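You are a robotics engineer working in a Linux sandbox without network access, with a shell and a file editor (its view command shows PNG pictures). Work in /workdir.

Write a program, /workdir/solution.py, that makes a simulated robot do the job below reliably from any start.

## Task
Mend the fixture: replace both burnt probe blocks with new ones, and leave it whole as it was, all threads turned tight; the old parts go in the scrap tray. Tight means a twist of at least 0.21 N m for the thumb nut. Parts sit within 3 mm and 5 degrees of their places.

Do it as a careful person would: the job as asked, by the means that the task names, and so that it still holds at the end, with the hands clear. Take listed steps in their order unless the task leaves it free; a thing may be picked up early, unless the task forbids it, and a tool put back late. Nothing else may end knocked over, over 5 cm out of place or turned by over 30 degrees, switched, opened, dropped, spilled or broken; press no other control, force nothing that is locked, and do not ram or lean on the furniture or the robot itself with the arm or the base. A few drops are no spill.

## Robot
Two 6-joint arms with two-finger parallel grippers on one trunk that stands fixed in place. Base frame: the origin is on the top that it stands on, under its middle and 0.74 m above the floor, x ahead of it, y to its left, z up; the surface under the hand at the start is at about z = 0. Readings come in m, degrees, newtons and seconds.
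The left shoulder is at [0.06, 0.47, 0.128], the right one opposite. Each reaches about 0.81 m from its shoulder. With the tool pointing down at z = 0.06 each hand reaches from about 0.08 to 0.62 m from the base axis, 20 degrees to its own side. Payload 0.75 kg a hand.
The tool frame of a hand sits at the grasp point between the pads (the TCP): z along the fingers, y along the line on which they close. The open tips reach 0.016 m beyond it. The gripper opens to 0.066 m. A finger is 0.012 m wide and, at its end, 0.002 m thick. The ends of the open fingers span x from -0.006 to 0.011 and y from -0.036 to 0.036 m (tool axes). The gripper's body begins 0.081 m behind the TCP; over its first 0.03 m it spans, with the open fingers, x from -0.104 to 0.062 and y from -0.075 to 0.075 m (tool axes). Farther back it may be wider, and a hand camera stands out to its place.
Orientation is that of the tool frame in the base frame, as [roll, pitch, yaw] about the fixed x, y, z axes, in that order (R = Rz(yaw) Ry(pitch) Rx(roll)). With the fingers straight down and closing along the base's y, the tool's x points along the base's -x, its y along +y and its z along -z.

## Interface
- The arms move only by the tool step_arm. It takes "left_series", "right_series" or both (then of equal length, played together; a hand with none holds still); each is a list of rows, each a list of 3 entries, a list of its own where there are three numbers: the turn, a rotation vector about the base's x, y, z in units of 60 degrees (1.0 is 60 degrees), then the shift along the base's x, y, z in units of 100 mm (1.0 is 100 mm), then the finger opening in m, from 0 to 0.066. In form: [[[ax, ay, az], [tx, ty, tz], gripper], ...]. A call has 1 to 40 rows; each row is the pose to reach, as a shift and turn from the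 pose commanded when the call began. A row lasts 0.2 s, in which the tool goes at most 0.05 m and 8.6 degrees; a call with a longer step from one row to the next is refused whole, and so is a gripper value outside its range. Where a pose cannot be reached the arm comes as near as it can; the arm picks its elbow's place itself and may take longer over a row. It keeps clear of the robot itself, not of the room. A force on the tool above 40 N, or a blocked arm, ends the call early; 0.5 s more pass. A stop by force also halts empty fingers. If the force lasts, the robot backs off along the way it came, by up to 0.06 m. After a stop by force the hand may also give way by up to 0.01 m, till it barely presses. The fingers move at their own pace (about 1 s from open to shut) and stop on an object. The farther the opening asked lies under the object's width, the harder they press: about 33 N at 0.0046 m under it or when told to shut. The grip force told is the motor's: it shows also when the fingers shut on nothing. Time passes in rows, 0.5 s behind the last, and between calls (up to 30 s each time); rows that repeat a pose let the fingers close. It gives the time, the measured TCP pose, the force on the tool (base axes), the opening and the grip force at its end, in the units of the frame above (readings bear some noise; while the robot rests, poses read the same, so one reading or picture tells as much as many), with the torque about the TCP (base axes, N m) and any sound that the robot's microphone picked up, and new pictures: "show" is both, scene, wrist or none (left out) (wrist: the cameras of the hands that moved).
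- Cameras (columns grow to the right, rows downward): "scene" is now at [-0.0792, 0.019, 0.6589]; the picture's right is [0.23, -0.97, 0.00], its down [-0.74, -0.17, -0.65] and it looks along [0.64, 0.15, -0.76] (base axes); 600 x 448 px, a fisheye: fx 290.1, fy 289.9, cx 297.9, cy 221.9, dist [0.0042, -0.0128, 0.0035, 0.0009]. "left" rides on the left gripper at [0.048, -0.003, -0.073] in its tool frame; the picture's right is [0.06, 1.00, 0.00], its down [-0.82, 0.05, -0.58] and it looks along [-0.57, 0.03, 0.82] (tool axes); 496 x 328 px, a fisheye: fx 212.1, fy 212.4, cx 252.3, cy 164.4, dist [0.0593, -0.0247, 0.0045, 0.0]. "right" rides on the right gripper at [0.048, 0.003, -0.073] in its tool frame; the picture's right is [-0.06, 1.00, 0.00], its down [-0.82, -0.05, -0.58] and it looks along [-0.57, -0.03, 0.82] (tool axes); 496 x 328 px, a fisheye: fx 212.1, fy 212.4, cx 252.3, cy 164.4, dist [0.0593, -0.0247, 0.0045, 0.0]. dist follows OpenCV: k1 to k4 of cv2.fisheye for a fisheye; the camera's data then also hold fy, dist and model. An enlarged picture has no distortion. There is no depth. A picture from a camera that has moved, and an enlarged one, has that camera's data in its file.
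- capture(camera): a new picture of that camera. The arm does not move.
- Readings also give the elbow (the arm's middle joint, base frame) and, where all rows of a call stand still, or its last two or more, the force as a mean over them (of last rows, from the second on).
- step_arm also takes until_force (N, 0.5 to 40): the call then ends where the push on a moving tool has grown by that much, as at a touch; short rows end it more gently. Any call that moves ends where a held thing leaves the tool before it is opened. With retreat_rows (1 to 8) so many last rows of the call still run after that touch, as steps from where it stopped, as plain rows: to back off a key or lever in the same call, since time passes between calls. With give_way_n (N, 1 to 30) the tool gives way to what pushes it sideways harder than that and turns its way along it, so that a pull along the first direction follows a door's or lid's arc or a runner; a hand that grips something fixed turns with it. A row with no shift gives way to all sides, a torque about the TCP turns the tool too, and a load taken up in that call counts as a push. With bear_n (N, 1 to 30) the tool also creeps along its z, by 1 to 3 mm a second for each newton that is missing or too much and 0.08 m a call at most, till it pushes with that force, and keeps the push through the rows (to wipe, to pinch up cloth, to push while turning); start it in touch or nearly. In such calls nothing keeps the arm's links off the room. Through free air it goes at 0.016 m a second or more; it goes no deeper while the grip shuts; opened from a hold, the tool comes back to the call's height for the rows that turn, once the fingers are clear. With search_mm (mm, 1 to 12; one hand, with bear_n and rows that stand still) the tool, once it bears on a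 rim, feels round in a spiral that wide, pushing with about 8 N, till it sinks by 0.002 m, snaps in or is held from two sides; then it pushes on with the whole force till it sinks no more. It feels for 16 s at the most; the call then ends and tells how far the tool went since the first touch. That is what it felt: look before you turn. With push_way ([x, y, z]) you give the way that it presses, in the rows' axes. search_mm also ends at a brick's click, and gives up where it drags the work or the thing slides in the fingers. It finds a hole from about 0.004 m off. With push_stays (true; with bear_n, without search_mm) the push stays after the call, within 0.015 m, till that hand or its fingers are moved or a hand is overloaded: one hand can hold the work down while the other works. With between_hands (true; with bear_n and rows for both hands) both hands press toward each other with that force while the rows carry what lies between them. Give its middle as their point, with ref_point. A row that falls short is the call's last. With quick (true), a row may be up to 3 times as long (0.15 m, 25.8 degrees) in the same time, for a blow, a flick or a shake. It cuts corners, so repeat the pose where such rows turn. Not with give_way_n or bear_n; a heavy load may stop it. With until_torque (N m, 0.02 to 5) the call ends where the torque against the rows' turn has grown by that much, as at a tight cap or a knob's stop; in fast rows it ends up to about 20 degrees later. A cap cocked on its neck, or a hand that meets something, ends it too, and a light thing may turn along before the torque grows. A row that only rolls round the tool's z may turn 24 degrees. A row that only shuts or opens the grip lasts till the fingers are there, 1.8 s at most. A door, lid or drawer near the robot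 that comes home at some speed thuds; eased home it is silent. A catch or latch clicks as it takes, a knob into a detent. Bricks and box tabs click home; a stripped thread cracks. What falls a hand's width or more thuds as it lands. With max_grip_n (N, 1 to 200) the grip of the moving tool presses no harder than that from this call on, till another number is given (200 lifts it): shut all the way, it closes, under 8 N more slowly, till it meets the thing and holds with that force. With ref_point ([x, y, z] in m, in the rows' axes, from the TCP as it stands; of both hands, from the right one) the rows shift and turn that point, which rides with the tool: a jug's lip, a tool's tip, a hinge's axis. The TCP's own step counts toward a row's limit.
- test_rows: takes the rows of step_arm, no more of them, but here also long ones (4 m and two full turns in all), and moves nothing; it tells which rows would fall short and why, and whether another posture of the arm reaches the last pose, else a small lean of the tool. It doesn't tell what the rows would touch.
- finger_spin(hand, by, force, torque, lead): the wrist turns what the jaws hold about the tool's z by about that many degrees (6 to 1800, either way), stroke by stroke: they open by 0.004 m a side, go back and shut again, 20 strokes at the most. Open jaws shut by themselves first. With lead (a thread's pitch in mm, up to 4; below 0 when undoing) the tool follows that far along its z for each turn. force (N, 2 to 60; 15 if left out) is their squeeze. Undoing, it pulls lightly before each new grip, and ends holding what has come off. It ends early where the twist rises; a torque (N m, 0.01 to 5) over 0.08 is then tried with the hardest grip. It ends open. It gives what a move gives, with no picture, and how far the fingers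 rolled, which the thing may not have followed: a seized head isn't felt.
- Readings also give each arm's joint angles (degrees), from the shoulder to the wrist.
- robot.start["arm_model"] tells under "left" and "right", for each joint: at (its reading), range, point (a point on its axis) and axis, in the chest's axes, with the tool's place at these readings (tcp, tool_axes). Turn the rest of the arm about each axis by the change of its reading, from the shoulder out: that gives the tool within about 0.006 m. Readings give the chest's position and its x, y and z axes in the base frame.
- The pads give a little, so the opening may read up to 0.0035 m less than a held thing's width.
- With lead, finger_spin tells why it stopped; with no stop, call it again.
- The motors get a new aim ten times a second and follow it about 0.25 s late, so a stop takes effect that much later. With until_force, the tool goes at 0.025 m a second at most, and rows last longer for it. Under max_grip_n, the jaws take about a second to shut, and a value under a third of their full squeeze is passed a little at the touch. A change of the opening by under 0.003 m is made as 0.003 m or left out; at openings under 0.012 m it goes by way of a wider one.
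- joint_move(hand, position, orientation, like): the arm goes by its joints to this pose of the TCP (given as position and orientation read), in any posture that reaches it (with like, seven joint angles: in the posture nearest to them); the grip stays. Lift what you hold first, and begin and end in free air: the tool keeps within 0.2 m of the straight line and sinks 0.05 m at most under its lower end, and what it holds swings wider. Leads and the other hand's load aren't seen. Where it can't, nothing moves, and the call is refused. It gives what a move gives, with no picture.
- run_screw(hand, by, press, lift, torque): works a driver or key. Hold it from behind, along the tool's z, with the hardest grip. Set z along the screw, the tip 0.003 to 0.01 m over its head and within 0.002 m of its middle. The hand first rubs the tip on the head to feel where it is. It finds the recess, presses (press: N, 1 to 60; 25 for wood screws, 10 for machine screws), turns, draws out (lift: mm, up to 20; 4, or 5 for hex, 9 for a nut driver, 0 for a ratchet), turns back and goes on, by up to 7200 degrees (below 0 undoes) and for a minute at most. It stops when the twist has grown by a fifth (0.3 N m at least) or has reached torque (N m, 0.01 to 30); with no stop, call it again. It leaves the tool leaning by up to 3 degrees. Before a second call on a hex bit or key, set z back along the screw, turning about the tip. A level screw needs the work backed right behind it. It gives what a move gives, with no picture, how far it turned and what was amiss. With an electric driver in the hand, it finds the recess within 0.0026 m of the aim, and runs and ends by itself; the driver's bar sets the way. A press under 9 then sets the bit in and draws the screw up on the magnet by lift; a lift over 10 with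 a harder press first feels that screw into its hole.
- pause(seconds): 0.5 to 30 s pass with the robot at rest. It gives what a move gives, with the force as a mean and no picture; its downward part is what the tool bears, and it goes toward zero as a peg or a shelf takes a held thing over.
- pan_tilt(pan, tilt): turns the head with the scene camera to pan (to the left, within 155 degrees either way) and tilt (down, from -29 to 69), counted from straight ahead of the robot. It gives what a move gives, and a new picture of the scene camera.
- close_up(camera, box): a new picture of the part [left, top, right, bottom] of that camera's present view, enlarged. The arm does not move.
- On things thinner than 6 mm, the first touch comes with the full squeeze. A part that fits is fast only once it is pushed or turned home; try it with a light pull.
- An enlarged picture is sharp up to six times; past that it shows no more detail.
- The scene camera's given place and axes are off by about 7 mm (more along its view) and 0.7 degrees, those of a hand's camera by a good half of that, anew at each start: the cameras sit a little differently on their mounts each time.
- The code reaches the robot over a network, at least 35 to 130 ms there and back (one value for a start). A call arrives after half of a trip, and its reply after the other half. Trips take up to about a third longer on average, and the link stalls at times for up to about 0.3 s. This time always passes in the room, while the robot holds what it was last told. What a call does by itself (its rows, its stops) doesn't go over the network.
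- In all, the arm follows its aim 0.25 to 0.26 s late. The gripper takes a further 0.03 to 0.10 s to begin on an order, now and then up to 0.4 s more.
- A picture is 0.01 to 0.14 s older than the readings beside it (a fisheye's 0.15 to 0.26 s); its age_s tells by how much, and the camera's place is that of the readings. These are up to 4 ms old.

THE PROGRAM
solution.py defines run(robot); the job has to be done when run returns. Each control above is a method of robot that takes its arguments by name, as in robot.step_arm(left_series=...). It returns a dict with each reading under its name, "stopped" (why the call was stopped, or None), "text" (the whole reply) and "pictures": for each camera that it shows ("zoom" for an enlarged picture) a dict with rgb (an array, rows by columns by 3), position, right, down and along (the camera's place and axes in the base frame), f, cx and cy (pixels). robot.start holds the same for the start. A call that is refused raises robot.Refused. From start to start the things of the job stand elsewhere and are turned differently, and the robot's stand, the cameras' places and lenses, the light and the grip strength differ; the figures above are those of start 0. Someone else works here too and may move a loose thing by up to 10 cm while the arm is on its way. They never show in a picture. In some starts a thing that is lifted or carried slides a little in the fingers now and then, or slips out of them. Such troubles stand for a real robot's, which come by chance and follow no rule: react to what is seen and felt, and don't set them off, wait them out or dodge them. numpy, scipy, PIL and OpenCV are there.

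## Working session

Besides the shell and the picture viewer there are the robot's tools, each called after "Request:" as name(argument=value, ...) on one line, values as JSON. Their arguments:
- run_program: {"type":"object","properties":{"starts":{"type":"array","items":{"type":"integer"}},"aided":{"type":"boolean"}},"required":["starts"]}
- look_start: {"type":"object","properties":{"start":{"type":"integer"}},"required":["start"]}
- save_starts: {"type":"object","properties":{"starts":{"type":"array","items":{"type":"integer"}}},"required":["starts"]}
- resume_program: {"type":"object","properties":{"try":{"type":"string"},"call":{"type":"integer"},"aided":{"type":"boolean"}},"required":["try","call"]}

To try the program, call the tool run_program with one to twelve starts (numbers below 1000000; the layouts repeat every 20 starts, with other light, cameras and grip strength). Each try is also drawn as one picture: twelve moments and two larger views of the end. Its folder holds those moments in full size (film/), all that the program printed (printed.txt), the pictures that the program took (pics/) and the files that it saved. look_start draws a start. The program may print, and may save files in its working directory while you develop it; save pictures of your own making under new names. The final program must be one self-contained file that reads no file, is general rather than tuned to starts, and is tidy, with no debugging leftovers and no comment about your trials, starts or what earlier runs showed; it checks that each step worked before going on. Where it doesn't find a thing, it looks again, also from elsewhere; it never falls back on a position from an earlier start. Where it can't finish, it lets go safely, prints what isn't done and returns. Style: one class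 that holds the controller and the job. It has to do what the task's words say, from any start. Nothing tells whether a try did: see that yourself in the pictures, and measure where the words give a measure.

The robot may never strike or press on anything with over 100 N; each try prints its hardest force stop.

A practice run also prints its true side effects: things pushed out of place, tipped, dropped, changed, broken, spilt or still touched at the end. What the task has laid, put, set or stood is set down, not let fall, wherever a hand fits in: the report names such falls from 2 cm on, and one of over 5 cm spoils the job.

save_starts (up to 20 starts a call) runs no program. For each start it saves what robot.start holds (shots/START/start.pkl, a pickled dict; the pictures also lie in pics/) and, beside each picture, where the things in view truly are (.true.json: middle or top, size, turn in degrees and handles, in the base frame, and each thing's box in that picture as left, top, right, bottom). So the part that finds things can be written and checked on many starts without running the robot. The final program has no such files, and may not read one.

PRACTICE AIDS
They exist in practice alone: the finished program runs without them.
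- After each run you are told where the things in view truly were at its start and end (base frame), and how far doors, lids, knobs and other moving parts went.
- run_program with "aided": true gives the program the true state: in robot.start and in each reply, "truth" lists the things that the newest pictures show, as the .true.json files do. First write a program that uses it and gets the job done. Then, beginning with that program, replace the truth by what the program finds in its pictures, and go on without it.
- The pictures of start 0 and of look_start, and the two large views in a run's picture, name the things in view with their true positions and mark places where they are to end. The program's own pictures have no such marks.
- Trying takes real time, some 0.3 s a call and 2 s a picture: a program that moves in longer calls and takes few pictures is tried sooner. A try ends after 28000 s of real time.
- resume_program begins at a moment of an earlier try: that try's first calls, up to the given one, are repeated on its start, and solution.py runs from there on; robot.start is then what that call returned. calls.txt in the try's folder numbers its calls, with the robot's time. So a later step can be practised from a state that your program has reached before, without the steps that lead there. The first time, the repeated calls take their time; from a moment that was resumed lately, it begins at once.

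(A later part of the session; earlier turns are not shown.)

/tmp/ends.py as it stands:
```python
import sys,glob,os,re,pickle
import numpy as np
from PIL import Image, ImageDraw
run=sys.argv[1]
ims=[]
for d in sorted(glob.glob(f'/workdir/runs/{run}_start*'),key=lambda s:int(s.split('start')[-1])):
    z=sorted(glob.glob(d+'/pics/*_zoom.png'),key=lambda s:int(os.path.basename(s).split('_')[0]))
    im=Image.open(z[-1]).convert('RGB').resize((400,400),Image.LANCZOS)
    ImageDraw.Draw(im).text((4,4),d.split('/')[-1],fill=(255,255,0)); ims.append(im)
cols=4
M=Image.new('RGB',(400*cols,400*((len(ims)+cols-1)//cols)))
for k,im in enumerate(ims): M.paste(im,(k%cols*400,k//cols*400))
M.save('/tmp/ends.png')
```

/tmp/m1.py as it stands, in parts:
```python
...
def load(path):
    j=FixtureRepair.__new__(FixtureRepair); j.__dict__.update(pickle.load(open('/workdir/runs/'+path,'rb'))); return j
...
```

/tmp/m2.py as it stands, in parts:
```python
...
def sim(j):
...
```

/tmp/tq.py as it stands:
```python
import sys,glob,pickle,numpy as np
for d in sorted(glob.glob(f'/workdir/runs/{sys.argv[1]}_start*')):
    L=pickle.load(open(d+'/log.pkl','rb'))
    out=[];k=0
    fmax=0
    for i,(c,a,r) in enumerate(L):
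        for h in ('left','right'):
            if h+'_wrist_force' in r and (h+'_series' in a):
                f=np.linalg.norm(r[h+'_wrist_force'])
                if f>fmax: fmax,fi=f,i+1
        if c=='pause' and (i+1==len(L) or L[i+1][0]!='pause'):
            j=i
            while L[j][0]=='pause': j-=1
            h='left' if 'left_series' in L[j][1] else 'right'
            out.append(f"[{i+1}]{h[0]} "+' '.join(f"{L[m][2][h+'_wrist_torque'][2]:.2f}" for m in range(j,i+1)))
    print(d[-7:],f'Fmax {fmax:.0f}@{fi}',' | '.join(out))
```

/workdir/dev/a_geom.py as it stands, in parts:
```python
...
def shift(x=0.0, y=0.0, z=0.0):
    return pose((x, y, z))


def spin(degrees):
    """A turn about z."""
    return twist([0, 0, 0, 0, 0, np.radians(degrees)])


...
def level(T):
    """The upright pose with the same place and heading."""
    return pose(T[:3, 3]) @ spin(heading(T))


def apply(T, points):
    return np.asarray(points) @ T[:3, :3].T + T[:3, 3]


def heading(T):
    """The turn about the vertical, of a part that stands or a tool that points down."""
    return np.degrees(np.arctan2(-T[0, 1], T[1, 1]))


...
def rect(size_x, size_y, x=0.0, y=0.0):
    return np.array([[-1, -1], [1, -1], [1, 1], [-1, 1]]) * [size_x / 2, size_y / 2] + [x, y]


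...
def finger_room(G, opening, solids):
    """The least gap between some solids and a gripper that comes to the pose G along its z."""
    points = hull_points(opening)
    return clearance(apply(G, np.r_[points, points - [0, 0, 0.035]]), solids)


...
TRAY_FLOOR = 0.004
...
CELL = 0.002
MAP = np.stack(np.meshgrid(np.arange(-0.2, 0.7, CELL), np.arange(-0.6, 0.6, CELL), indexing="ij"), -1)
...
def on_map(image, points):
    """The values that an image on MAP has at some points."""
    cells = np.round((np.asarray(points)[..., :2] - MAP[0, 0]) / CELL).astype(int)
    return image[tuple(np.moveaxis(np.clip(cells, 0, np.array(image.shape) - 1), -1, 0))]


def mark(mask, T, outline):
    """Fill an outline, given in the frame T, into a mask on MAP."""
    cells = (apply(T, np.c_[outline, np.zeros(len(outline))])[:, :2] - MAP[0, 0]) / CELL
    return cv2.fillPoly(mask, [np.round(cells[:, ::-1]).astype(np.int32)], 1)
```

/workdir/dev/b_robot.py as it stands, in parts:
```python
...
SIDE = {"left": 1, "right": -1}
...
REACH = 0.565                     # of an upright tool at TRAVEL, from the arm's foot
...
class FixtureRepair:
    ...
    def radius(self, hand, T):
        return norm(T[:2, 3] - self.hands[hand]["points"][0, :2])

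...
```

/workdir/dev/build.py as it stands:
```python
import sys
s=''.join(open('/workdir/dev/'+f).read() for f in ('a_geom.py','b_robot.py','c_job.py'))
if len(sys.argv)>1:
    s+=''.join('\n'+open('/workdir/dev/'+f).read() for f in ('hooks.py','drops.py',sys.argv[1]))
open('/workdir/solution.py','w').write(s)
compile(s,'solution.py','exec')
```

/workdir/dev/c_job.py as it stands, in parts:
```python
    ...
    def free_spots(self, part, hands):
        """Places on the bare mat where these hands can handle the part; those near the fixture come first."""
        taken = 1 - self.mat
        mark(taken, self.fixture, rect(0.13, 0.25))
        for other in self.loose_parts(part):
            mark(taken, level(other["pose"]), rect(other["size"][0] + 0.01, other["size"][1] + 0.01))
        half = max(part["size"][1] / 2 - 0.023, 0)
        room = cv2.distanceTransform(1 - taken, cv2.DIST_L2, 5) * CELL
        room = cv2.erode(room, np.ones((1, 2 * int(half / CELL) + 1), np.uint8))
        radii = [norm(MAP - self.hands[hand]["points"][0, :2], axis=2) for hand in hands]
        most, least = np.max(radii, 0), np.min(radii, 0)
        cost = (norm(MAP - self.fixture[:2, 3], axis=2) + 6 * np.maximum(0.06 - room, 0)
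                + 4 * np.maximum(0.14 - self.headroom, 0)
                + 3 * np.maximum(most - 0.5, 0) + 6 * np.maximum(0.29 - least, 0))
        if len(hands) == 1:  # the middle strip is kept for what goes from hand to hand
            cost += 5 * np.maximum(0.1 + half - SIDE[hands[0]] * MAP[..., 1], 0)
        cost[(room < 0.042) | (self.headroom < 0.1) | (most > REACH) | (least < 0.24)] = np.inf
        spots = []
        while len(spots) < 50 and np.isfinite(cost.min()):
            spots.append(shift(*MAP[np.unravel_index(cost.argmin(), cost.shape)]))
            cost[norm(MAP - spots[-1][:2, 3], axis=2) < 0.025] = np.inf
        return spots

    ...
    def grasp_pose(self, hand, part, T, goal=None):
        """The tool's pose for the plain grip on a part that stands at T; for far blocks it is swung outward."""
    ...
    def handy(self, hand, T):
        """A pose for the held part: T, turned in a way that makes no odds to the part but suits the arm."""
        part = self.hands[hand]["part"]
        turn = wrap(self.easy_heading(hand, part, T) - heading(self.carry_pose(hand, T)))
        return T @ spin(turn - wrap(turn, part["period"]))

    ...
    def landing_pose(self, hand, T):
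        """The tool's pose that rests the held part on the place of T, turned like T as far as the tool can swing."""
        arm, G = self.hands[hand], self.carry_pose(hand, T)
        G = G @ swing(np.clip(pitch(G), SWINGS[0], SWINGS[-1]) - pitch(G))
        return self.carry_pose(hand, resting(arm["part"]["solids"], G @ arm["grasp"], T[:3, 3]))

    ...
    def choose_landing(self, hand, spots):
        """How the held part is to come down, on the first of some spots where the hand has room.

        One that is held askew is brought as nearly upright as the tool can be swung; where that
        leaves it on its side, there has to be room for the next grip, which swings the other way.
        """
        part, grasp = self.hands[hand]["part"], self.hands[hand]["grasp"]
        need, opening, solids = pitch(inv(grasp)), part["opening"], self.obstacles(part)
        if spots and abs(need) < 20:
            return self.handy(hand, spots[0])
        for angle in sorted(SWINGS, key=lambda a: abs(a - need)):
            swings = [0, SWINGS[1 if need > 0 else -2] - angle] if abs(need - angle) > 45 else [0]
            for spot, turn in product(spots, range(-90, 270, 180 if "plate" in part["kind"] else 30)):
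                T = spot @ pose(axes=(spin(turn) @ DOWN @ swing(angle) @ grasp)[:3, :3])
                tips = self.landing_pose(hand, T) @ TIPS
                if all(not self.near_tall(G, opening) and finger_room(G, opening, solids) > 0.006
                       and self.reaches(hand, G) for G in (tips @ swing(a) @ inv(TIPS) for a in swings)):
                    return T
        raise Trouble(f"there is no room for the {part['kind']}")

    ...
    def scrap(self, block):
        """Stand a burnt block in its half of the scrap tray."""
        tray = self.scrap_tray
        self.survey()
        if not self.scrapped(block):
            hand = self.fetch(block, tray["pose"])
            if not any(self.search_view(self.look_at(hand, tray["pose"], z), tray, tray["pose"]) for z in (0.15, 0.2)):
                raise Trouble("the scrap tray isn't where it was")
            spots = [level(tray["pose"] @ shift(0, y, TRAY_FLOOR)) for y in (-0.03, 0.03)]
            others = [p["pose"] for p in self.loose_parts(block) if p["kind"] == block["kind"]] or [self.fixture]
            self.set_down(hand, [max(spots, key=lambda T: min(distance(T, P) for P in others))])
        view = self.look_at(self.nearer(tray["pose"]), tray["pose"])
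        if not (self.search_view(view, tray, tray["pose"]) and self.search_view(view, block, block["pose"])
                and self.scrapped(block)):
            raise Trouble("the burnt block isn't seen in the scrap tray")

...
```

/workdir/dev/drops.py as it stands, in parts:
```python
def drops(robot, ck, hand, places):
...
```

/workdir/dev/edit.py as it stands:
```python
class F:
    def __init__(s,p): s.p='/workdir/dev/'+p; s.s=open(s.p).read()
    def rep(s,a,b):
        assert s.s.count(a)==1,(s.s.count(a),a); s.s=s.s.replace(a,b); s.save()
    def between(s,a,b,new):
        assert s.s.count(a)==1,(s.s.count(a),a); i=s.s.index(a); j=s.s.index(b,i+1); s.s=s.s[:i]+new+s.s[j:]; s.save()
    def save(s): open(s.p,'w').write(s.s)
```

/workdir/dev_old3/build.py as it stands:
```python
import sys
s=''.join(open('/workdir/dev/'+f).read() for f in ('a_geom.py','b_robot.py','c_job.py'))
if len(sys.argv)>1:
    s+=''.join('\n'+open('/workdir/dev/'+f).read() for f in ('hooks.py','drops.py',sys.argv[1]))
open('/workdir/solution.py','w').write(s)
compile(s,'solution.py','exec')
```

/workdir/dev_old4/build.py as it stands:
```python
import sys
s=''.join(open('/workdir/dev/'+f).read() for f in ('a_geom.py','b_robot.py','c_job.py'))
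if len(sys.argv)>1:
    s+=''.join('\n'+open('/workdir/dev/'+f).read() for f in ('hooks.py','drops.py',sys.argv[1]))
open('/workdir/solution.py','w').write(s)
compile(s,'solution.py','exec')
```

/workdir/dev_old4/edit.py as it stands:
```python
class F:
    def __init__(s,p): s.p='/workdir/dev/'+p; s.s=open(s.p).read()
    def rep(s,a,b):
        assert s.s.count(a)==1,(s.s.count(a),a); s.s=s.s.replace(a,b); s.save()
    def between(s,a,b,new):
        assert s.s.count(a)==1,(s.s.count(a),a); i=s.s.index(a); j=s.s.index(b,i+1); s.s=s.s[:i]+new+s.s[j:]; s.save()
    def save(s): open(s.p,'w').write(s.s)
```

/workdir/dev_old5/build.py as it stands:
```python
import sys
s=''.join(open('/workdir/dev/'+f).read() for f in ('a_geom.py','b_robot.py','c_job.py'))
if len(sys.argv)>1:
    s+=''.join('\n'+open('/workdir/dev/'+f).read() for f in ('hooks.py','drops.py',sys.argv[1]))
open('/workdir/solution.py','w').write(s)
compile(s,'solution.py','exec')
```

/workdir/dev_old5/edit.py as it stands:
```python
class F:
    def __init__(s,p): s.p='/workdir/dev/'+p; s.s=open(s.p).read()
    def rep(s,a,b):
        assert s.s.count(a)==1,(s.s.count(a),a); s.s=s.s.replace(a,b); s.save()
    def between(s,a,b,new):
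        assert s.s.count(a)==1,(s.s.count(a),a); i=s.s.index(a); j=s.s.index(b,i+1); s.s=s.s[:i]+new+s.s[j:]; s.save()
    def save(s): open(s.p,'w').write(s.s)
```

View /tmp/m1.png

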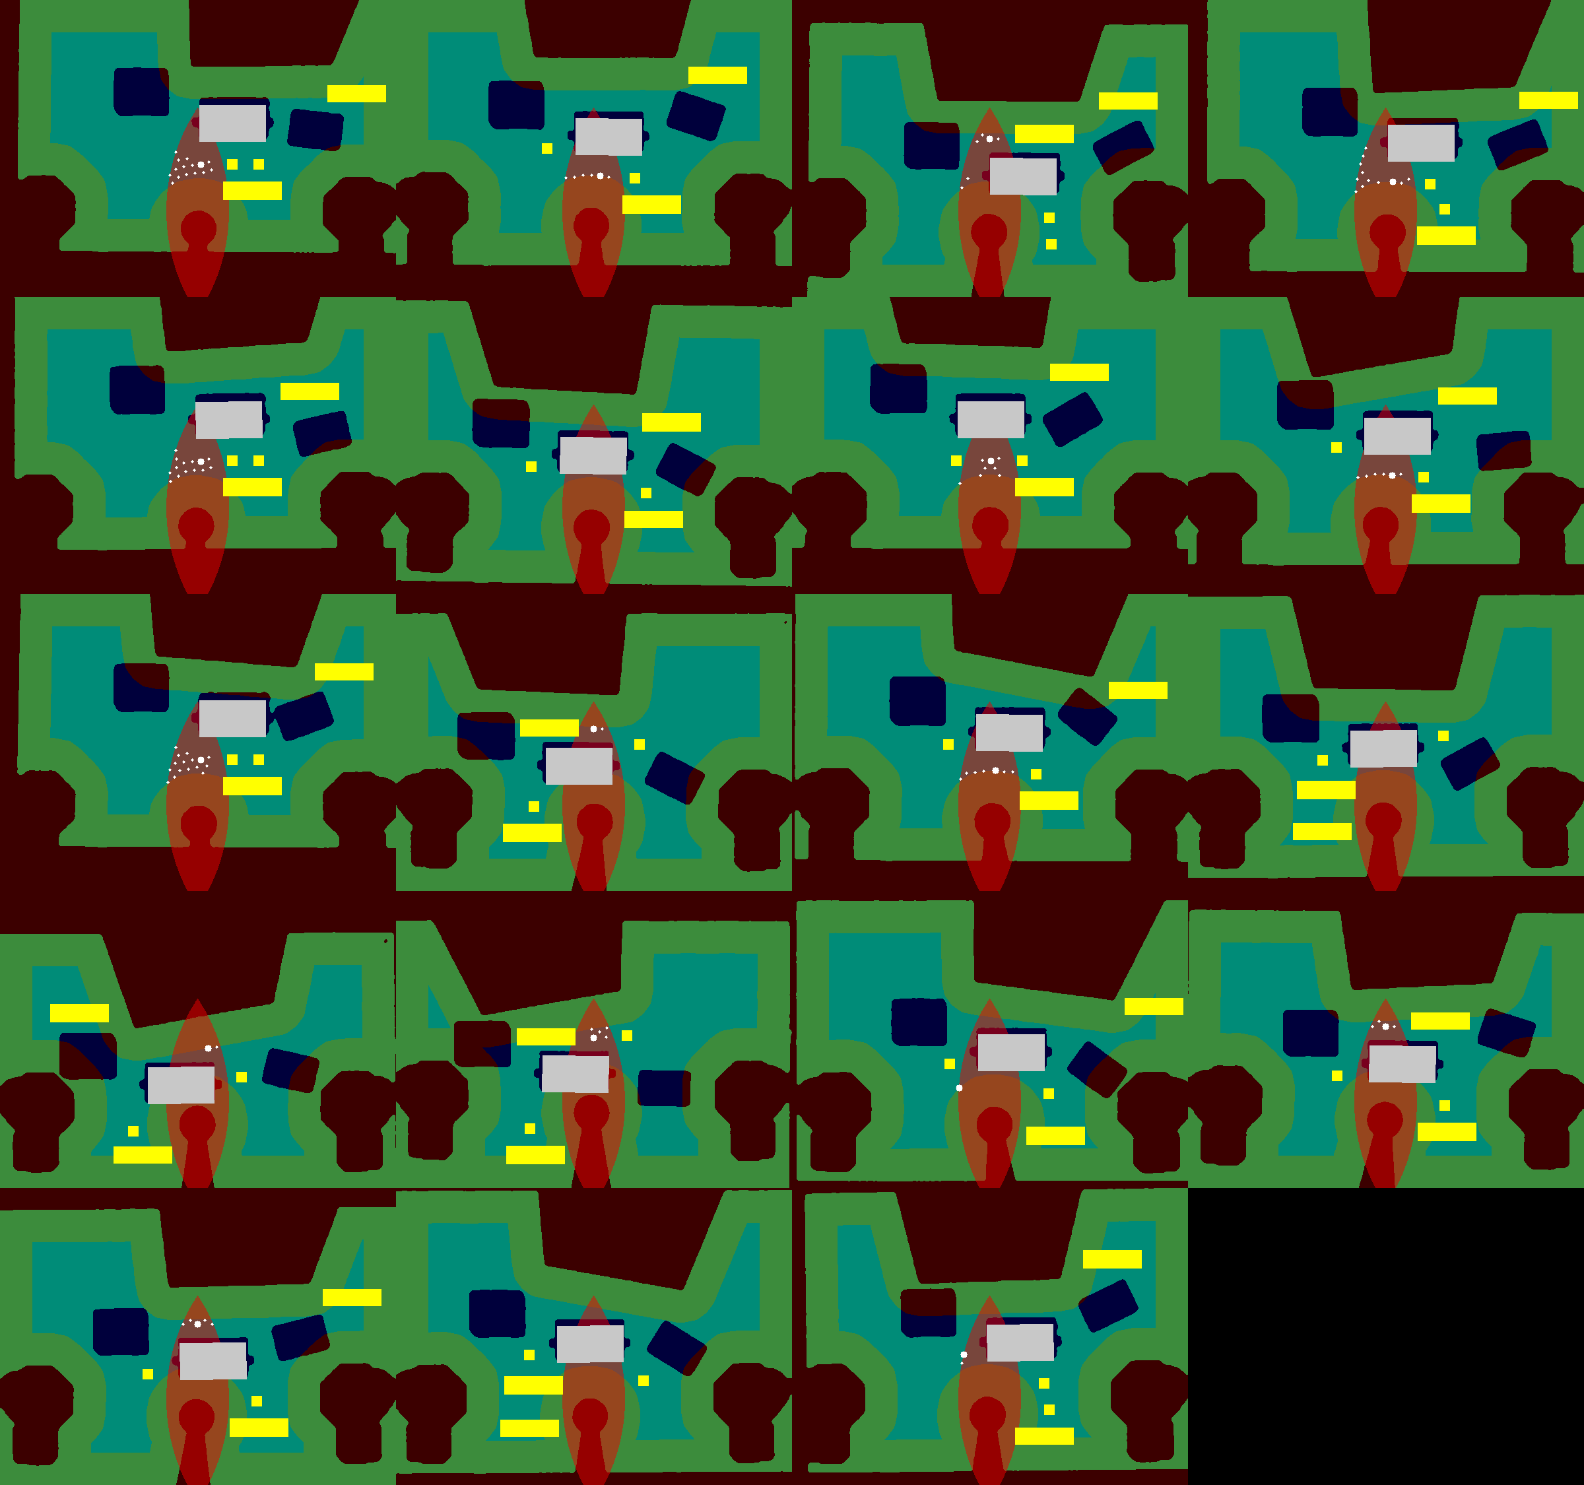

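```bash
cd /workdir/dev; python3 - <<'EOF'
from edit import F
f=F('c_job.py')
f.between('''        cost = (norm(MAP - self.fixture[:2, 3], axis=2) + 6 * np.maximum(0.06 - room, 0)''','''        spots = []''','''        cost = (norm(MAP - self.fixture[:2, 3], axis=2) + 6 * np.maximum(0.06 - room, 0)
                + 4 * np.maximum(0.14 - self.headroom, 0) + 2 * ((room < 0.042) | (self.headroom < 0.1))
                + 3 * np.maximum(most - 0.5, 0) + 6 * np.maximum(0.29 - least, 0))
        if len(hands) == 1:  # the middle strip is kept for what goes from hand to hand
            cost += 5 * np.maximum(0.1 + half - SIDE[hands[0]] * MAP[..., 1], 0)
        cost[(room < part["size"][0] / 2 + 0.01) | (self.headroom < 0.085) | (most > REACH) | (least < 0.24)] = np.inf
''')
f.rep('''        if spots and abs(need) < 20:
            return self.handy(hand, spots[0])
''','''        for T in (self.handy(hand, spot) for spot in spots if abs(need) < 20):
            if finger_room(self.landing_pose(hand, T), opening, solids) > 0.003:
                return T
''')
f.rep('''            spots = [level(tray["pose"] @ shift(0, y, TRAY_FLOOR)) for y in (-0.03, 0.03)]
''','''            spots = [level(tray["pose"] @ shift(0, y, TRAY_FLOOR)) for y in (-0.03, 0.03)]
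''')
EOF
cat > /tmp/m3.py <<'EOF'
exec(open('/tmp/m2.py').read().split("if __name__=='__main__':\n  ims")[0])
import copy
from multiprocessing import Pool
base=load('036_start62/ck/31.pkl')
# bare map: robot's own outline only
lab=cv2.connectedComponents(1-np.pad(base.mat,1))[1]; tall=(lab==lab[0,0])[1:-1,1:-1]
own=tall&(MAP[...,0]<0.2)
def make(seed):
    r=np.random.default_rng(seed); j=copy.deepcopy(base)
    fx,fy=r.choice([.125,.175,.225,.275,.325]),r.choice([-.1,-.05,0,.05])
    if fx<.15: fy=.05
    j.fixture=shift(fx+r.normal(0,.006),fy+r.normal(0,.006))
    L=shift(fx+r.uniform(.25,.33),fy+r.uniform(-.09,.09))@spin(r.uniform(-12,12))
    eye=np.array([-.079,.019,0]); t=own.astype(np.uint8)
    a,b=apply(L,[[-.097,-.21,0],[-.097,.21,0]])
    mark(t,np.eye(4),np.array([a,b,eye+(b-eye)*3,eye+(a-eye)*3])[:,:2])
    if r.random()<.4: t[MAP[...,1]>.55]=1
    t=np.pad(t,1,constant_values=1)
    j.headroom=cv2.distanceTransform(1-t,cv2.DIST_L2,5)[1:-1,1:-1]*CELL
    t=t[1:-1,1:-1].copy()
    j.scrap_tray['pose']=j.fixture@shift(.08,.27)
    for _ in range(100):
        B=j.fixture@shift(r.uniform(-.07,.09),r.uniform(-.34,-.21))@spin(r.uniform(-40,40))
        if on_map(j.headroom,B[:2,3])>.09: break
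    j.block_tray['pose']=B
    mark(t,B,rect(.11,.16,.005)); mark(t,j.scrap_tray['pose'],rect(.135,.16,.007)); mark(t,j.fixture,rect(.13,.205,.01)); mark(t,j.fixture,rect(.025,.25))
    j.mat=1-t
    return j
def one(seed):
    j=make(seed); out,S,SP=sim(j)
    need=j.radius('left',j.fixture@shift(0,-.034))>REACH+.03 or j.radius('right',j.fixture@shift(0,.034))>REACH+.03
    b=[p for p in j.parts if p['kind']=='block'][0]; b['fitted']=False
    j.hands['right'].update(part=b,grasp=inv(j.grasp_pose('right',b,j.fixture))@j.fixture)
    try:
        T=j.choose_landing('right',S); ok=f'{T[0,3]:.2f},{T[1,3]:.2f} hr {on_map(j.headroom,T[:2,3]):.3f} hd {heading(T):.0f}'
    except Trouble: ok=None
    return seed,np.round(j.fixture[:2,3],2),out,len(S),len(SP),need,ok
if __name__=='__main__':
    R=Pool(os.cpu_count()).map(one,range(300))
    for r in R:
        if 'NONE' in r[2] or not r[6] or (r[5] and 'hr 0.0' in r[6]): print(*r)
    print(sum(r[5] for r in R),'need;',sum(r[5] and not r[6] for r in R),'fail;',sum(r[4]==0 for r in R),'no plate hand-over')
EOF
nproc; time OMP_NUM_THREADS=1 python3 /tmp/m3.py; python3 /tmp/m2.py
```

```text
2
11 [0.13 0.06] ['r(0.20,-0.13)#50', 'l(0.35,0.39)#50', 'l(0.43,0.42)#17', 'l(0.51,0.43)#9'] 0 0 False None
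21 [0.18 0.04] ['r(0.25,-0.15)#50', 'l(0.06,0.17)#50', 'l(0.39,0.47)#16', 'l(0.47,0.50)#6'] 0 0 False None
23 [0.13 0.05] ['r(0.21,-0.22)#50', 'l(0.11,0.22)#17', 'l(0.32,0.44)#4', 'l(0.02,0.17)#3'] 0 0 False None
27 [0.13 0.06] ['r(0.16,-0.13)#50', 'l(0.11,0.22)#16', 'l(0.02,0.17)#3', 'l(0.24,-0.06)#1'] 0 0 False None
30 [0.13 0.04] ['r(0.18,-0.14)#50', 'l(0.11,0.21)#30', 'l(0.33,0.44)#11', 'l(0.25,-0.05)#9'] 0 0 False None
38 [ 0.18 -0.05] ['r(0.05,-0.17)#50', 'l(0.14,0.14)#50', 'r(0.34,-0.37)#50', 'r(0.44,-0.42)#41'] 0 0 False None
47 [0.13 0.04] ['r(0.10,-0.18)#50', 'l(0.11,0.21)#13', 'l(0.02,0.17)#3', 'NONE'] 0 0 False None
51 [0.17 0.05] ['r(0.11,-0.17)#50', 'l(0.05,0.16)#45', 'l(0.38,0.48)#15', 'l(0.46,0.50)#3'] 0 0 False None
57 [0.13 0.06] ['r(0.08,-0.18)#50', 'l(0.35,0.42)#50', 'l(0.43,0.46)#24', 'l(0.52,0.49)#12'] 0 0 False None
79 [0.12 0.05] ['r(0.14,-0.13)#50', 'l(0.34,0.37)#50', 'l(0.42,0.40)#50', 'l(0.51,0.44)#26'] 0 0 False None
94 [0.13 0.05] ['r(0.13,-0.13)#50', 'l(0.35,0.43)#50', 'l(0.43,0.47)#22', 'l(0.52,0.49)#9'] 0 0 False None
112 [0.13 0.05] ['r(0.16,-0.12)#50', 'l(0.35,0.37)#50', 'l(0.43,0.41)#50', 'l(0.52,0.45)#27'] 0 0 False None
117 [0.13 0.04] ['r(0.15,-0.14)#50', 'l(0.11,0.21)#50', 'l(0.35,0.45)#32', 'l(0.44,0.48)#13'] 0 0 False None
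118 [0.18 0.05] ['r(0.15,-0.13)#50', 'l(0.05,0.16)#50', 'l(0.39,0.45)#33', 'l(0.48,0.48)#14'] 0 0 False None
123 [0.12 0.06] ['r(0.18,-0.11)#50', 'l(0.34,0.38)#50', 'l(0.42,0.42)#44', 'l(0.51,0.46)#24'] 0 0 False None
126 [ 0.18 -0.09] ['r(0.05,-0.17)#29', 'r(0.07,-0.23)#22', 'r(0.35,-0.51)#2', 'NONE'] 6 0 True 0.15,0.09 hr 0.116 hd -0
141 [ 0.19 -0.  ] ['r(0.05,-0.17)#50', 'l(0.15,0.18)#50', 'r(0.33,-0.35)#50', 'r(0.42,-0.40)#50'] 0 0 False None
144 [0.17 0.05] ['r(0.19,-0.12)#50', 'l(0.05,0.16)#50', 'l(0.39,0.40)#50', 'l(0.48,0.45)#29'] 0 0 False None
154 [0.17 0.  ] ['r(0.14,-0.18)#50', 'l(0.13,0.19)#50', 'r(0.05,-0.17)#50', 'r(0.37,-0.29)#50'] 0 0 False None
157 [0.12 0.05] ['r(0.05,-0.18)#50', 'l(0.35,0.42)#39', 'l(0.42,0.43)#4', 'l(0.49,0.45)#1'] 0 0 False None
172 [ 0.17 -0.09] ['r(0.05,-0.16)#40', 'r(0.35,-0.48)#35', 'r(0.42,-0.50)#3', 'NONE'] 7 0 True 0.13,0.09 hr 0.104 hd -0
174 [0.18 0.05] ['r(0.13,-0.15)#50', 'l(0.05,0.16)#50', 'l(0.39,0.36)#50', 'l(0.49,0.39)#46'] 0 0 False None
180 [ 0.17 -0.01] ['r(0.15,-0.19)#50', 'l(0.13,0.18)#50', 'r(0.05,-0.17)#43', 'r(0.35,-0.44)#36'] 0 0 False None
186 [0.12 0.06] ['r(0.22,-0.11)#50', 'l(0.35,0.43)#44', 'l(0.24,0.04)#6', 'l(0.02,0.17)#4'] 0 0 False None
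195 [ 0.18 -0.1 ] ['r(0.06,-0.17)#46', 'r(0.35,-0.50)#39', 'r(0.29,-0.13)#5', 'NONE'] 11 0 True 0.14,0.08 hr 0.107 hd -0
200 [0.12 0.05] ['r(0.15,-0.14)#50', 'l(0.10,0.21)#35', 'l(0.35,0.47)#18', 'l(0.43,0.50)#7'] 0 0 False None
203 [0.17 0.06] ['r(0.25,-0.11)#50', 'l(0.05,0.16)#50', 'l(0.39,0.40)#50', 'l(0.48,0.45)#25'] 0 0 False None
223 [0.17 0.04] ['r(0.15,-0.13)#50', 'l(0.05,0.16)#39', 'l(0.38,0.43)#4', 'NONE'] 0 0 False None
231 [0.19 0.  ] ['r(0.05,-0.16)#50', 'l(0.15,0.19)#50', 'r(0.32,-0.34)#50', 'r(0.41,-0.39)#50'] 0 0 False None
250 [ 0.17 -0.11] ['r(0.05,-0.16)#25', 'r(0.07,-0.23)#20', 'r(0.33,-0.50)#4', 'NONE'] 6 0 True 0.15,0.06 hr 0.105 hd -0
251 [0.13 0.06] ['r(0.16,-0.11)#50', 'l(0.11,0.23)#27', 'l(0.35,0.43)#8', 'l(0.02,0.17)#3'] 0 0 False None
264 [0.13 0.06] ['r(0.13,-0.13)#50', 'l(0.35,0.46)#37', 'l(0.43,0.49)#10', 'l(0.02,0.17)#4'] 0 0 False None
266 [ 0.17 -0.1 ] ['r(0.04,-0.16)#35', 'r(0.35,-0.49)#28', 'r(0.41,-0.51)#1', 'NONE'] 9 0 True 0.15,0.06 hr 0.105 hd -0
275 [0.18 0.05] ['r(0.19,-0.13)#50', 'l(0.06,0.16)#31', 'l(0.38,0.50)#5', 'l(0.31,0.50)#1'] 0 0 False None
277 [0.11 0.05] ['r(0.15,-0.12)#50', 'l(0.10,0.21)#16', 'l(0.33,0.44)#3', 'NONE'] 0 0 False None
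283 [0.12 0.05] ['r(0.30,-0.30)#50', 'l(0.10,0.22)#28', 'l(0.35,0.48)#12', 'l(0.43,0.51)#2'] 0 0 False None
286 [ 0.18 -0.04] ['r(0.05,-0.17)#50', 'l(0.14,0.15)#50', 'r(0.34,-0.39)#50', 'r(0.43,-0.44)#36'] 0 0 False None
291 [0.11 0.06] ['r(0.14,-0.11)#50', 'l(0.10,0.23)#26', 'l(0.35,0.43)#6', 'l(0.41,0.45)#1'] 0 0 False None
293 [0.12 0.05] ['r(0.23,-0.19)#50', 'l(0.10,0.22)#18', 'l(0.23,-0.01)#3', 'NONE'] 0 0 False None
296 [0.11 0.05] ['r(0.15,-0.13)#50', 'l(0.10,0.21)#50', 'l(0.35,0.45)#32', 'l(0.44,0.48)#12'] 0 0 False None
96 need; 0 fail; 77 no plate hand-over
2 [ 0.33 -0.11] r(0.20,-0.11)#50 r(0.20,-0.19)#50 r(0.12,-0.17)#50 r(0.41,-0.48)#30 hand-over 26 12
1 [ 0.28 -0.05] r(0.16,-0.13)#50 l(0.25,0.14)#50 r(0.08,-0.18)#50 r(0.47,-0.38)#50 hand-over 14 6
0 [ 0.16 -0.1 ] r(0.04,-0.18)#50 r(-0.04,-0.19)#50 r(0.29,-0.17)#50 r(0.39,-0.42)#44 hand-over 14 0
19 [ 0.26 -0.11] r(0.14,-0.14)#50 r(0.06,-0.18)#50 r(-0.02,-0.18)#22 r(0.39,-0.49)#15 hand-over 23 8
18 [ 0.33 -0.1 ] r(0.20,-0.11)#50 r(0.20,-0.19)#50 r(0.12,-0.17)#50 r(0.41,-0.34)#50 hand-over 24 12
17 [0.22 0.  ] r(0.10,-0.16)#50 l(0.18,0.19)#50 r(0.32,-0.24)#50 r(0.02,-0.18)#50 hand-over 6 1
16 [ 0.33 -0.  ] r(0.20,-0.10)#50 l(0.20,0.10)#50 r(0.12,-0.17)#50 r(0.47,-0.27)#50 hand-over 17 3
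15 [ 0.28 -0.04] r(0.15,-0.12)#50 l(0.24,0.15)#50 r(0.07,-0.17)#50 r(0.40,-0.25)#50 hand-over 14 5
14 [ 0.32 -0.11] r(0.20,-0.11)#50 r(0.20,-0.19)#50 r(0.12,-0.17)#50 r(0.46,-0.44)#50 hand-over 25 12
13 [0.18 0.04] r(0.24,-0.14)#50 l(0.05,0.18)#50 l(-0.03,0.19)#45 l(0.29,0.13)#30 hand-over 3 0
12 [ 0.28 -0.06] r(0.15,-0.14)#50 l(0.24,0.12)#50 r(0.07,-0.18)#50 r(0.41,-0.45)#50 hand-over 15 7
11 [0.23 0.01] r(0.27,-0.18)#50 l(0.19,0.19)#50 l(0.10,0.18)#50 l(-0.02,0.19)#50 hand-over 2 1
10 [0.11 0.05] r(0.13,-0.13)#50 l(-0.03,0.19)#50 l(0.33,0.36)#50 l(-0.10,0.17)#39 hand-over 8 5
9 [0.14 0.06] r(0.26,-0.10)#50 l(-0.02,0.19)#50 l(-0.10,0.18)#28 l(0.26,0.14)#18 hand-over 7 0
8 [ 0.21 -0.07] r(0.08,-0.18)#50 l(0.17,0.12)#50 r(-0.04,-0.20)#41 r(0.35,-0.50)#24 hand-over 8 5
7 [ 0.17 -0.05] r(0.05,-0.18)#50 l(0.14,0.15)#50 r(-0.03,-0.19)#50 r(0.30,-0.17)#50 hand-over 5 2
5 [ 0.17 -0.05] r(0.05,-0.18)#50 l(0.13,0.15)#50 r(-0.03,-0.19)#50 r(0.37,-0.47)#48 hand-over 8 6
3 [0.23 0.01] r(0.11,-0.15)#50 l(0.19,0.19)#50 l(0.10,0.18)#50 l(-0.03,0.19)#50 hand-over 6 1
6 [ 0.23 -0.09] r(0.11,-0.17)#50 r(0.03,-0.18)#50 r(0.48,-0.37)#50 r(-0.05,-0.17)#29 hand-over 10 1
real	4m20.422s
user	6m31.132s
sys	1m47.551s
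```

```bash
cd /workdir/dev; cat drops.py x14.py x16.py; grep -n "^==" ../runs/036_start51/log.txt | cut -c1-90; grep -h "left the fingers" ../runs/*/log.txt | sort | uniq -c
```

```text
def drops(robot, ck, hand, places):
    import contextlib, traceback
    j=restore(robot,ck); part=j.hands[hand]['part']; out=[]
    f=open('log.txt','w')
    try:
      with contextlib.redirect_stdout(f):
        for k,(x,y,z,turn,sw) in enumerate(places):
            G=j.carry_pose(hand,j.handy(hand,j.fixture@shift(x,y,z)@spin(turn)))@swing(sw)
            j.go(hand,G)
            j.hands[hand]['part']=None; j.grip(hand,.066)
            part.update(pose=shift(*j.tool(hand)[:2,3]),seen=False,fitted=False)
            checkpoint(j,f'DROP {k}'); n0=NCALL[0]; t0=j.state['time_s']; got=[]
            def step(p):
                if not got: got.append(0); raise Trouble('dropped')
                out.append(f"   found {show(j.where(p))[:3]} lean {lean(j.where(p)):.0f} head {heading(j.where(p)):.0f}")
                j.survey(); return j.fetch(p, j.fixture)
            hand=j.attempt(step,part,tries=4)
            out.append(f'drop {k} [{n0}] recovered after {NCALL[0]-n0} calls {j.state["time_s"]-t0:.0f}s')
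    except Exception: out.append(traceback.format_exc()[-500:])
    finally: f.close(); dump(j); print('\n'.join(out))
def run(robot):
    drops(robot,'024_start15/ck/322.pkl','right',[(-.015,-.01,.098,5,0),(.06,0,.06,0,0),(.0,-.07,.1,15,0),(.025,.0,.098,-10,0),(-.05,-.13,.1,-15,0)])
def logged(j, body):
    import contextlib, traceback
    f=open('log.txt','w'); err=''
    try:
        with contextlib.redirect_stdout(f): body()
    except Exception: err=traceback.format_exc()[-700:]
    f.close(); dump(j)
    print('\n'.join(l[:130] for l in open('log.txt').read().split('\n') if l.startswith(('Trouble','Giving','The fixture','>>')))[-1500:], err)
def run(robot):
    j=restore(robot,'031_start31/ck/431.pkl')
    nut=[p for p in j.parts if p['kind']=='nut' and p['seen'] and distance(p['pose'],shift(.225,-.217))<.03][0]
    logged(j, lambda: (j.attempt(j.screw_down,nut,tries=3), j.survey()))
20:== [28] t=32.5 get_ready [] -> 
28:== [44] t=76.6 straddle ['right', 'nut'] -> 
36:== [63] t=143.6 unscrew ['right', 'nut'] -> 
42:== [73] t=164.6 set_down ['right'] -> 
43:== [73] t=164.6 set_aside ['nut'] -> 
51:== [86] t=197.2 straddle ['left', 'nut'] -> 
59:== [105] t=261.9 unscrew ['left', 'nut'] -> 
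65:== [116] t=285.8 set_down ['left'] -> 
66:== [116] t=285.8 set_aside ['nut'] -> 
73:== [128] t=314.3 take_off ['left', 'nest plate'] -> 
79:== [141] t=342.5 set_down ['left'] -> 
80:== [141] t=342.5 set_aside ['nest plate'] -> 
87:== [155] t=376.9 take_off ['left', 'guide plate'] -> 
93:== [167] t=402.9 set_down ['left'] -> 
94:== [167] t=402.9 set_aside ['guide plate'] -> 
97:== [171] t=408.4 find_burnt [] -> 
104:== [187] t=454.6 take_off ['left', 'burnt block'] -> 
112:== [201] t=484.7 set_down ['left'] -> 
117:== [204] t=488.6 scrap ['burnt block'] -> 
124:== [219] t=528.2 take_off ['left', 'burnt block'] -> 
132:== [233] t=558.2 set_down ['left'] -> 
137:== [236] t=562.2 scrap ['burnt block'] -> 
145:== [253] t=596.8 pick_up ['right', 'block'] -> True
158:== [270] t=640.6 put_on ['right', 'block'] -> 
163:== [271] t=640.6 put_back ['block'] -> 
171:== [286] t=673.9 pick_up ['right', 'block'] -> True
184:== [303] t=717.1 put_on ['right', 'block'] -> 
189:== [304] t=717.1 put_back ['block'] -> 
196:== [321] t=753.9 pick_up ['left', 'guide plate'] -> True
207:== [341] t=803.2 put_on ['left', 'guide plate'] -> 
212:== [342] t=803.2 put_back ['guide plate'] -> 
219:== [358] t=837.7 pick_up ['left', 'nest plate'] -> True
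232:== [377] t=888.4 put_on ['left', 'nest plate'] -> 
237:== [378] t=888.4 put_back ['nest plate'] -> 
244:== [393] t=919.8 pick_up ['right', 'nut'] -> True
257:== [407] t=948.9 put_on ['right', 'nut'] -> 
262:== [408] t=948.9 put_back ['nut'] -> 
270:== [418] t=976.9 straddle ['right', 'nut'] -> 
286:== [446] t=1086.0 straddle ['right', 'nut'] -> 
291:== [462] t=1102.3 screw_down ['nut'] -> 
298:== [477] t=1133.5 pick_up ['left', 'nut'] -> True
311:== [491] t=1162.7 put_on ['left', 'nut'] -> 
316:== [492] t=1162.7 put_back ['nut'] -> 
324:== [502] t=1190.2 straddle ['left', 'nut'] -> 
340:== [529] t=1298.7 straddle ['left', 'nut'] -> 
345:== [548] t=1317.4 screw_down ['nut'] -> 
347:== [552] t=1321.8 free_hands [] -> 
      2 Trouble: the guide plate left the fingers.
      2 Trouble: the nest plate left the fingers.
      5 Trouble: the nut left the fingers.
```

```bash
cd /workdir
cat > dev/x17.py <<'EOF'
def run(robot):
    drops(robot,'036_start51/ck/253.pkl','right',[(0.09,-.15,.1,10,0),(.04,-.05,.1,0,0),(-0.025,-.225,.1,20,0),(.0,-.034,.1,25,0),(.055,-.03,.1,-15,0),(.0,-.07,.11,0,0)])
EOF
python3 dev/build.py x17.py
```

```text
(no output)
```

Request:
resume_program(try="036_start51", call=253)

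```text
start 51: the program ran to its end; ended at 885 s after 149 calls; force stops 0; side effects: none; picture: runs/037_start51/film.png
truly, at the start (base frame, m): probe block middle [0.156, -0.232, 0.023], turned -61.0 degrees; probe block middle [0.225, 0.0, 0.049], turned -90.0 degrees; probe block middle [0.185, -0.284, 0.023], turned -61.0 degrees; guide plate middle [0.225, 0.0, 0.053], turned -90.0 degrees; nest plate middle [0.225, 0.0, 0.063], turned -90.0 degrees; thumb nut middle [0.225, 0.07, 0.075], turned -90.0 degrees; thumb nut middle [0.225, -0.07, 0.075], turned -90.0 degrees; burnt probe block middle [0.225, 0.034, 0.049], turned -90.0 degrees; burnt probe block middle [0.225, -0.034, 0.049], turned -90.0 degrees; scrap tray inside top [0.305, 0.27, 0.004], turned -90.0 degrees; leaflet middle [0.498, -0.006, 0.133], turned -91.0 degrees; block tray middle [0.171, -0.258, 0.008], turned -61.0 degrees; scrap tray middle [0.305, 0.27, 0.013], turned -90.0 degrees
truly, at the end (base frame, m): probe block middle [0.08, -0.297, 0.019], turned -56.0 degrees; probe block middle [0.225, 0.0, 0.049], turned -90.0 degrees; probe block middle [0.301, -0.066, 0.019], turned -101.0 degrees; guide plate middle [-0.021, 0.193, 0.004], turned -90.0 degrees; nest plate middle [0.101, 0.179, 0.006], turned -90.0 degrees; thumb nut middle [0.191, 0.186, 0.008], turned -135.0 degrees; thumb nut middle [0.259, -0.182, 0.008], turned -132.0 degrees; burnt probe block middle [0.304, 0.245, 0.023], turned -89.0 degrees; burnt probe block middle [0.303, 0.303, 0.023], turned -90.0 degrees; scrap tray inside top [0.305, 0.27, 0.004], turned -90.0 degrees; block tray middle [0.171, -0.258, 0.008], turned -61.0 degrees; scrap tray middle [0.305, 0.27, 0.013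], turned -90.0 degrees
   found [ 320.87 -141.17    0.55] lean 0 head 9
drop 0 [257] recovered after 30 calls 54s
   found [ 159.09 -222.98    2.78] lean 0 head 29
drop 1 [291] recovered after 28 calls 48s
   found [  83.28 -291.38    2.88] lean 0 head 35
   found [  84.32 -290.98    2.45] lean 0 head 34
   found [  83.74 -291.71    2.65] lean 0 head 35
Traceback (most recent call last):
  File "solution.py", line 1794, in drops
    hand=j.attempt(step,part,tries=4)
  File "solution.py", line 1600, in attempt
    raise Trouble(f"a step failed {tries} times")
<run_path>.Trouble: a step failed 4 times
```

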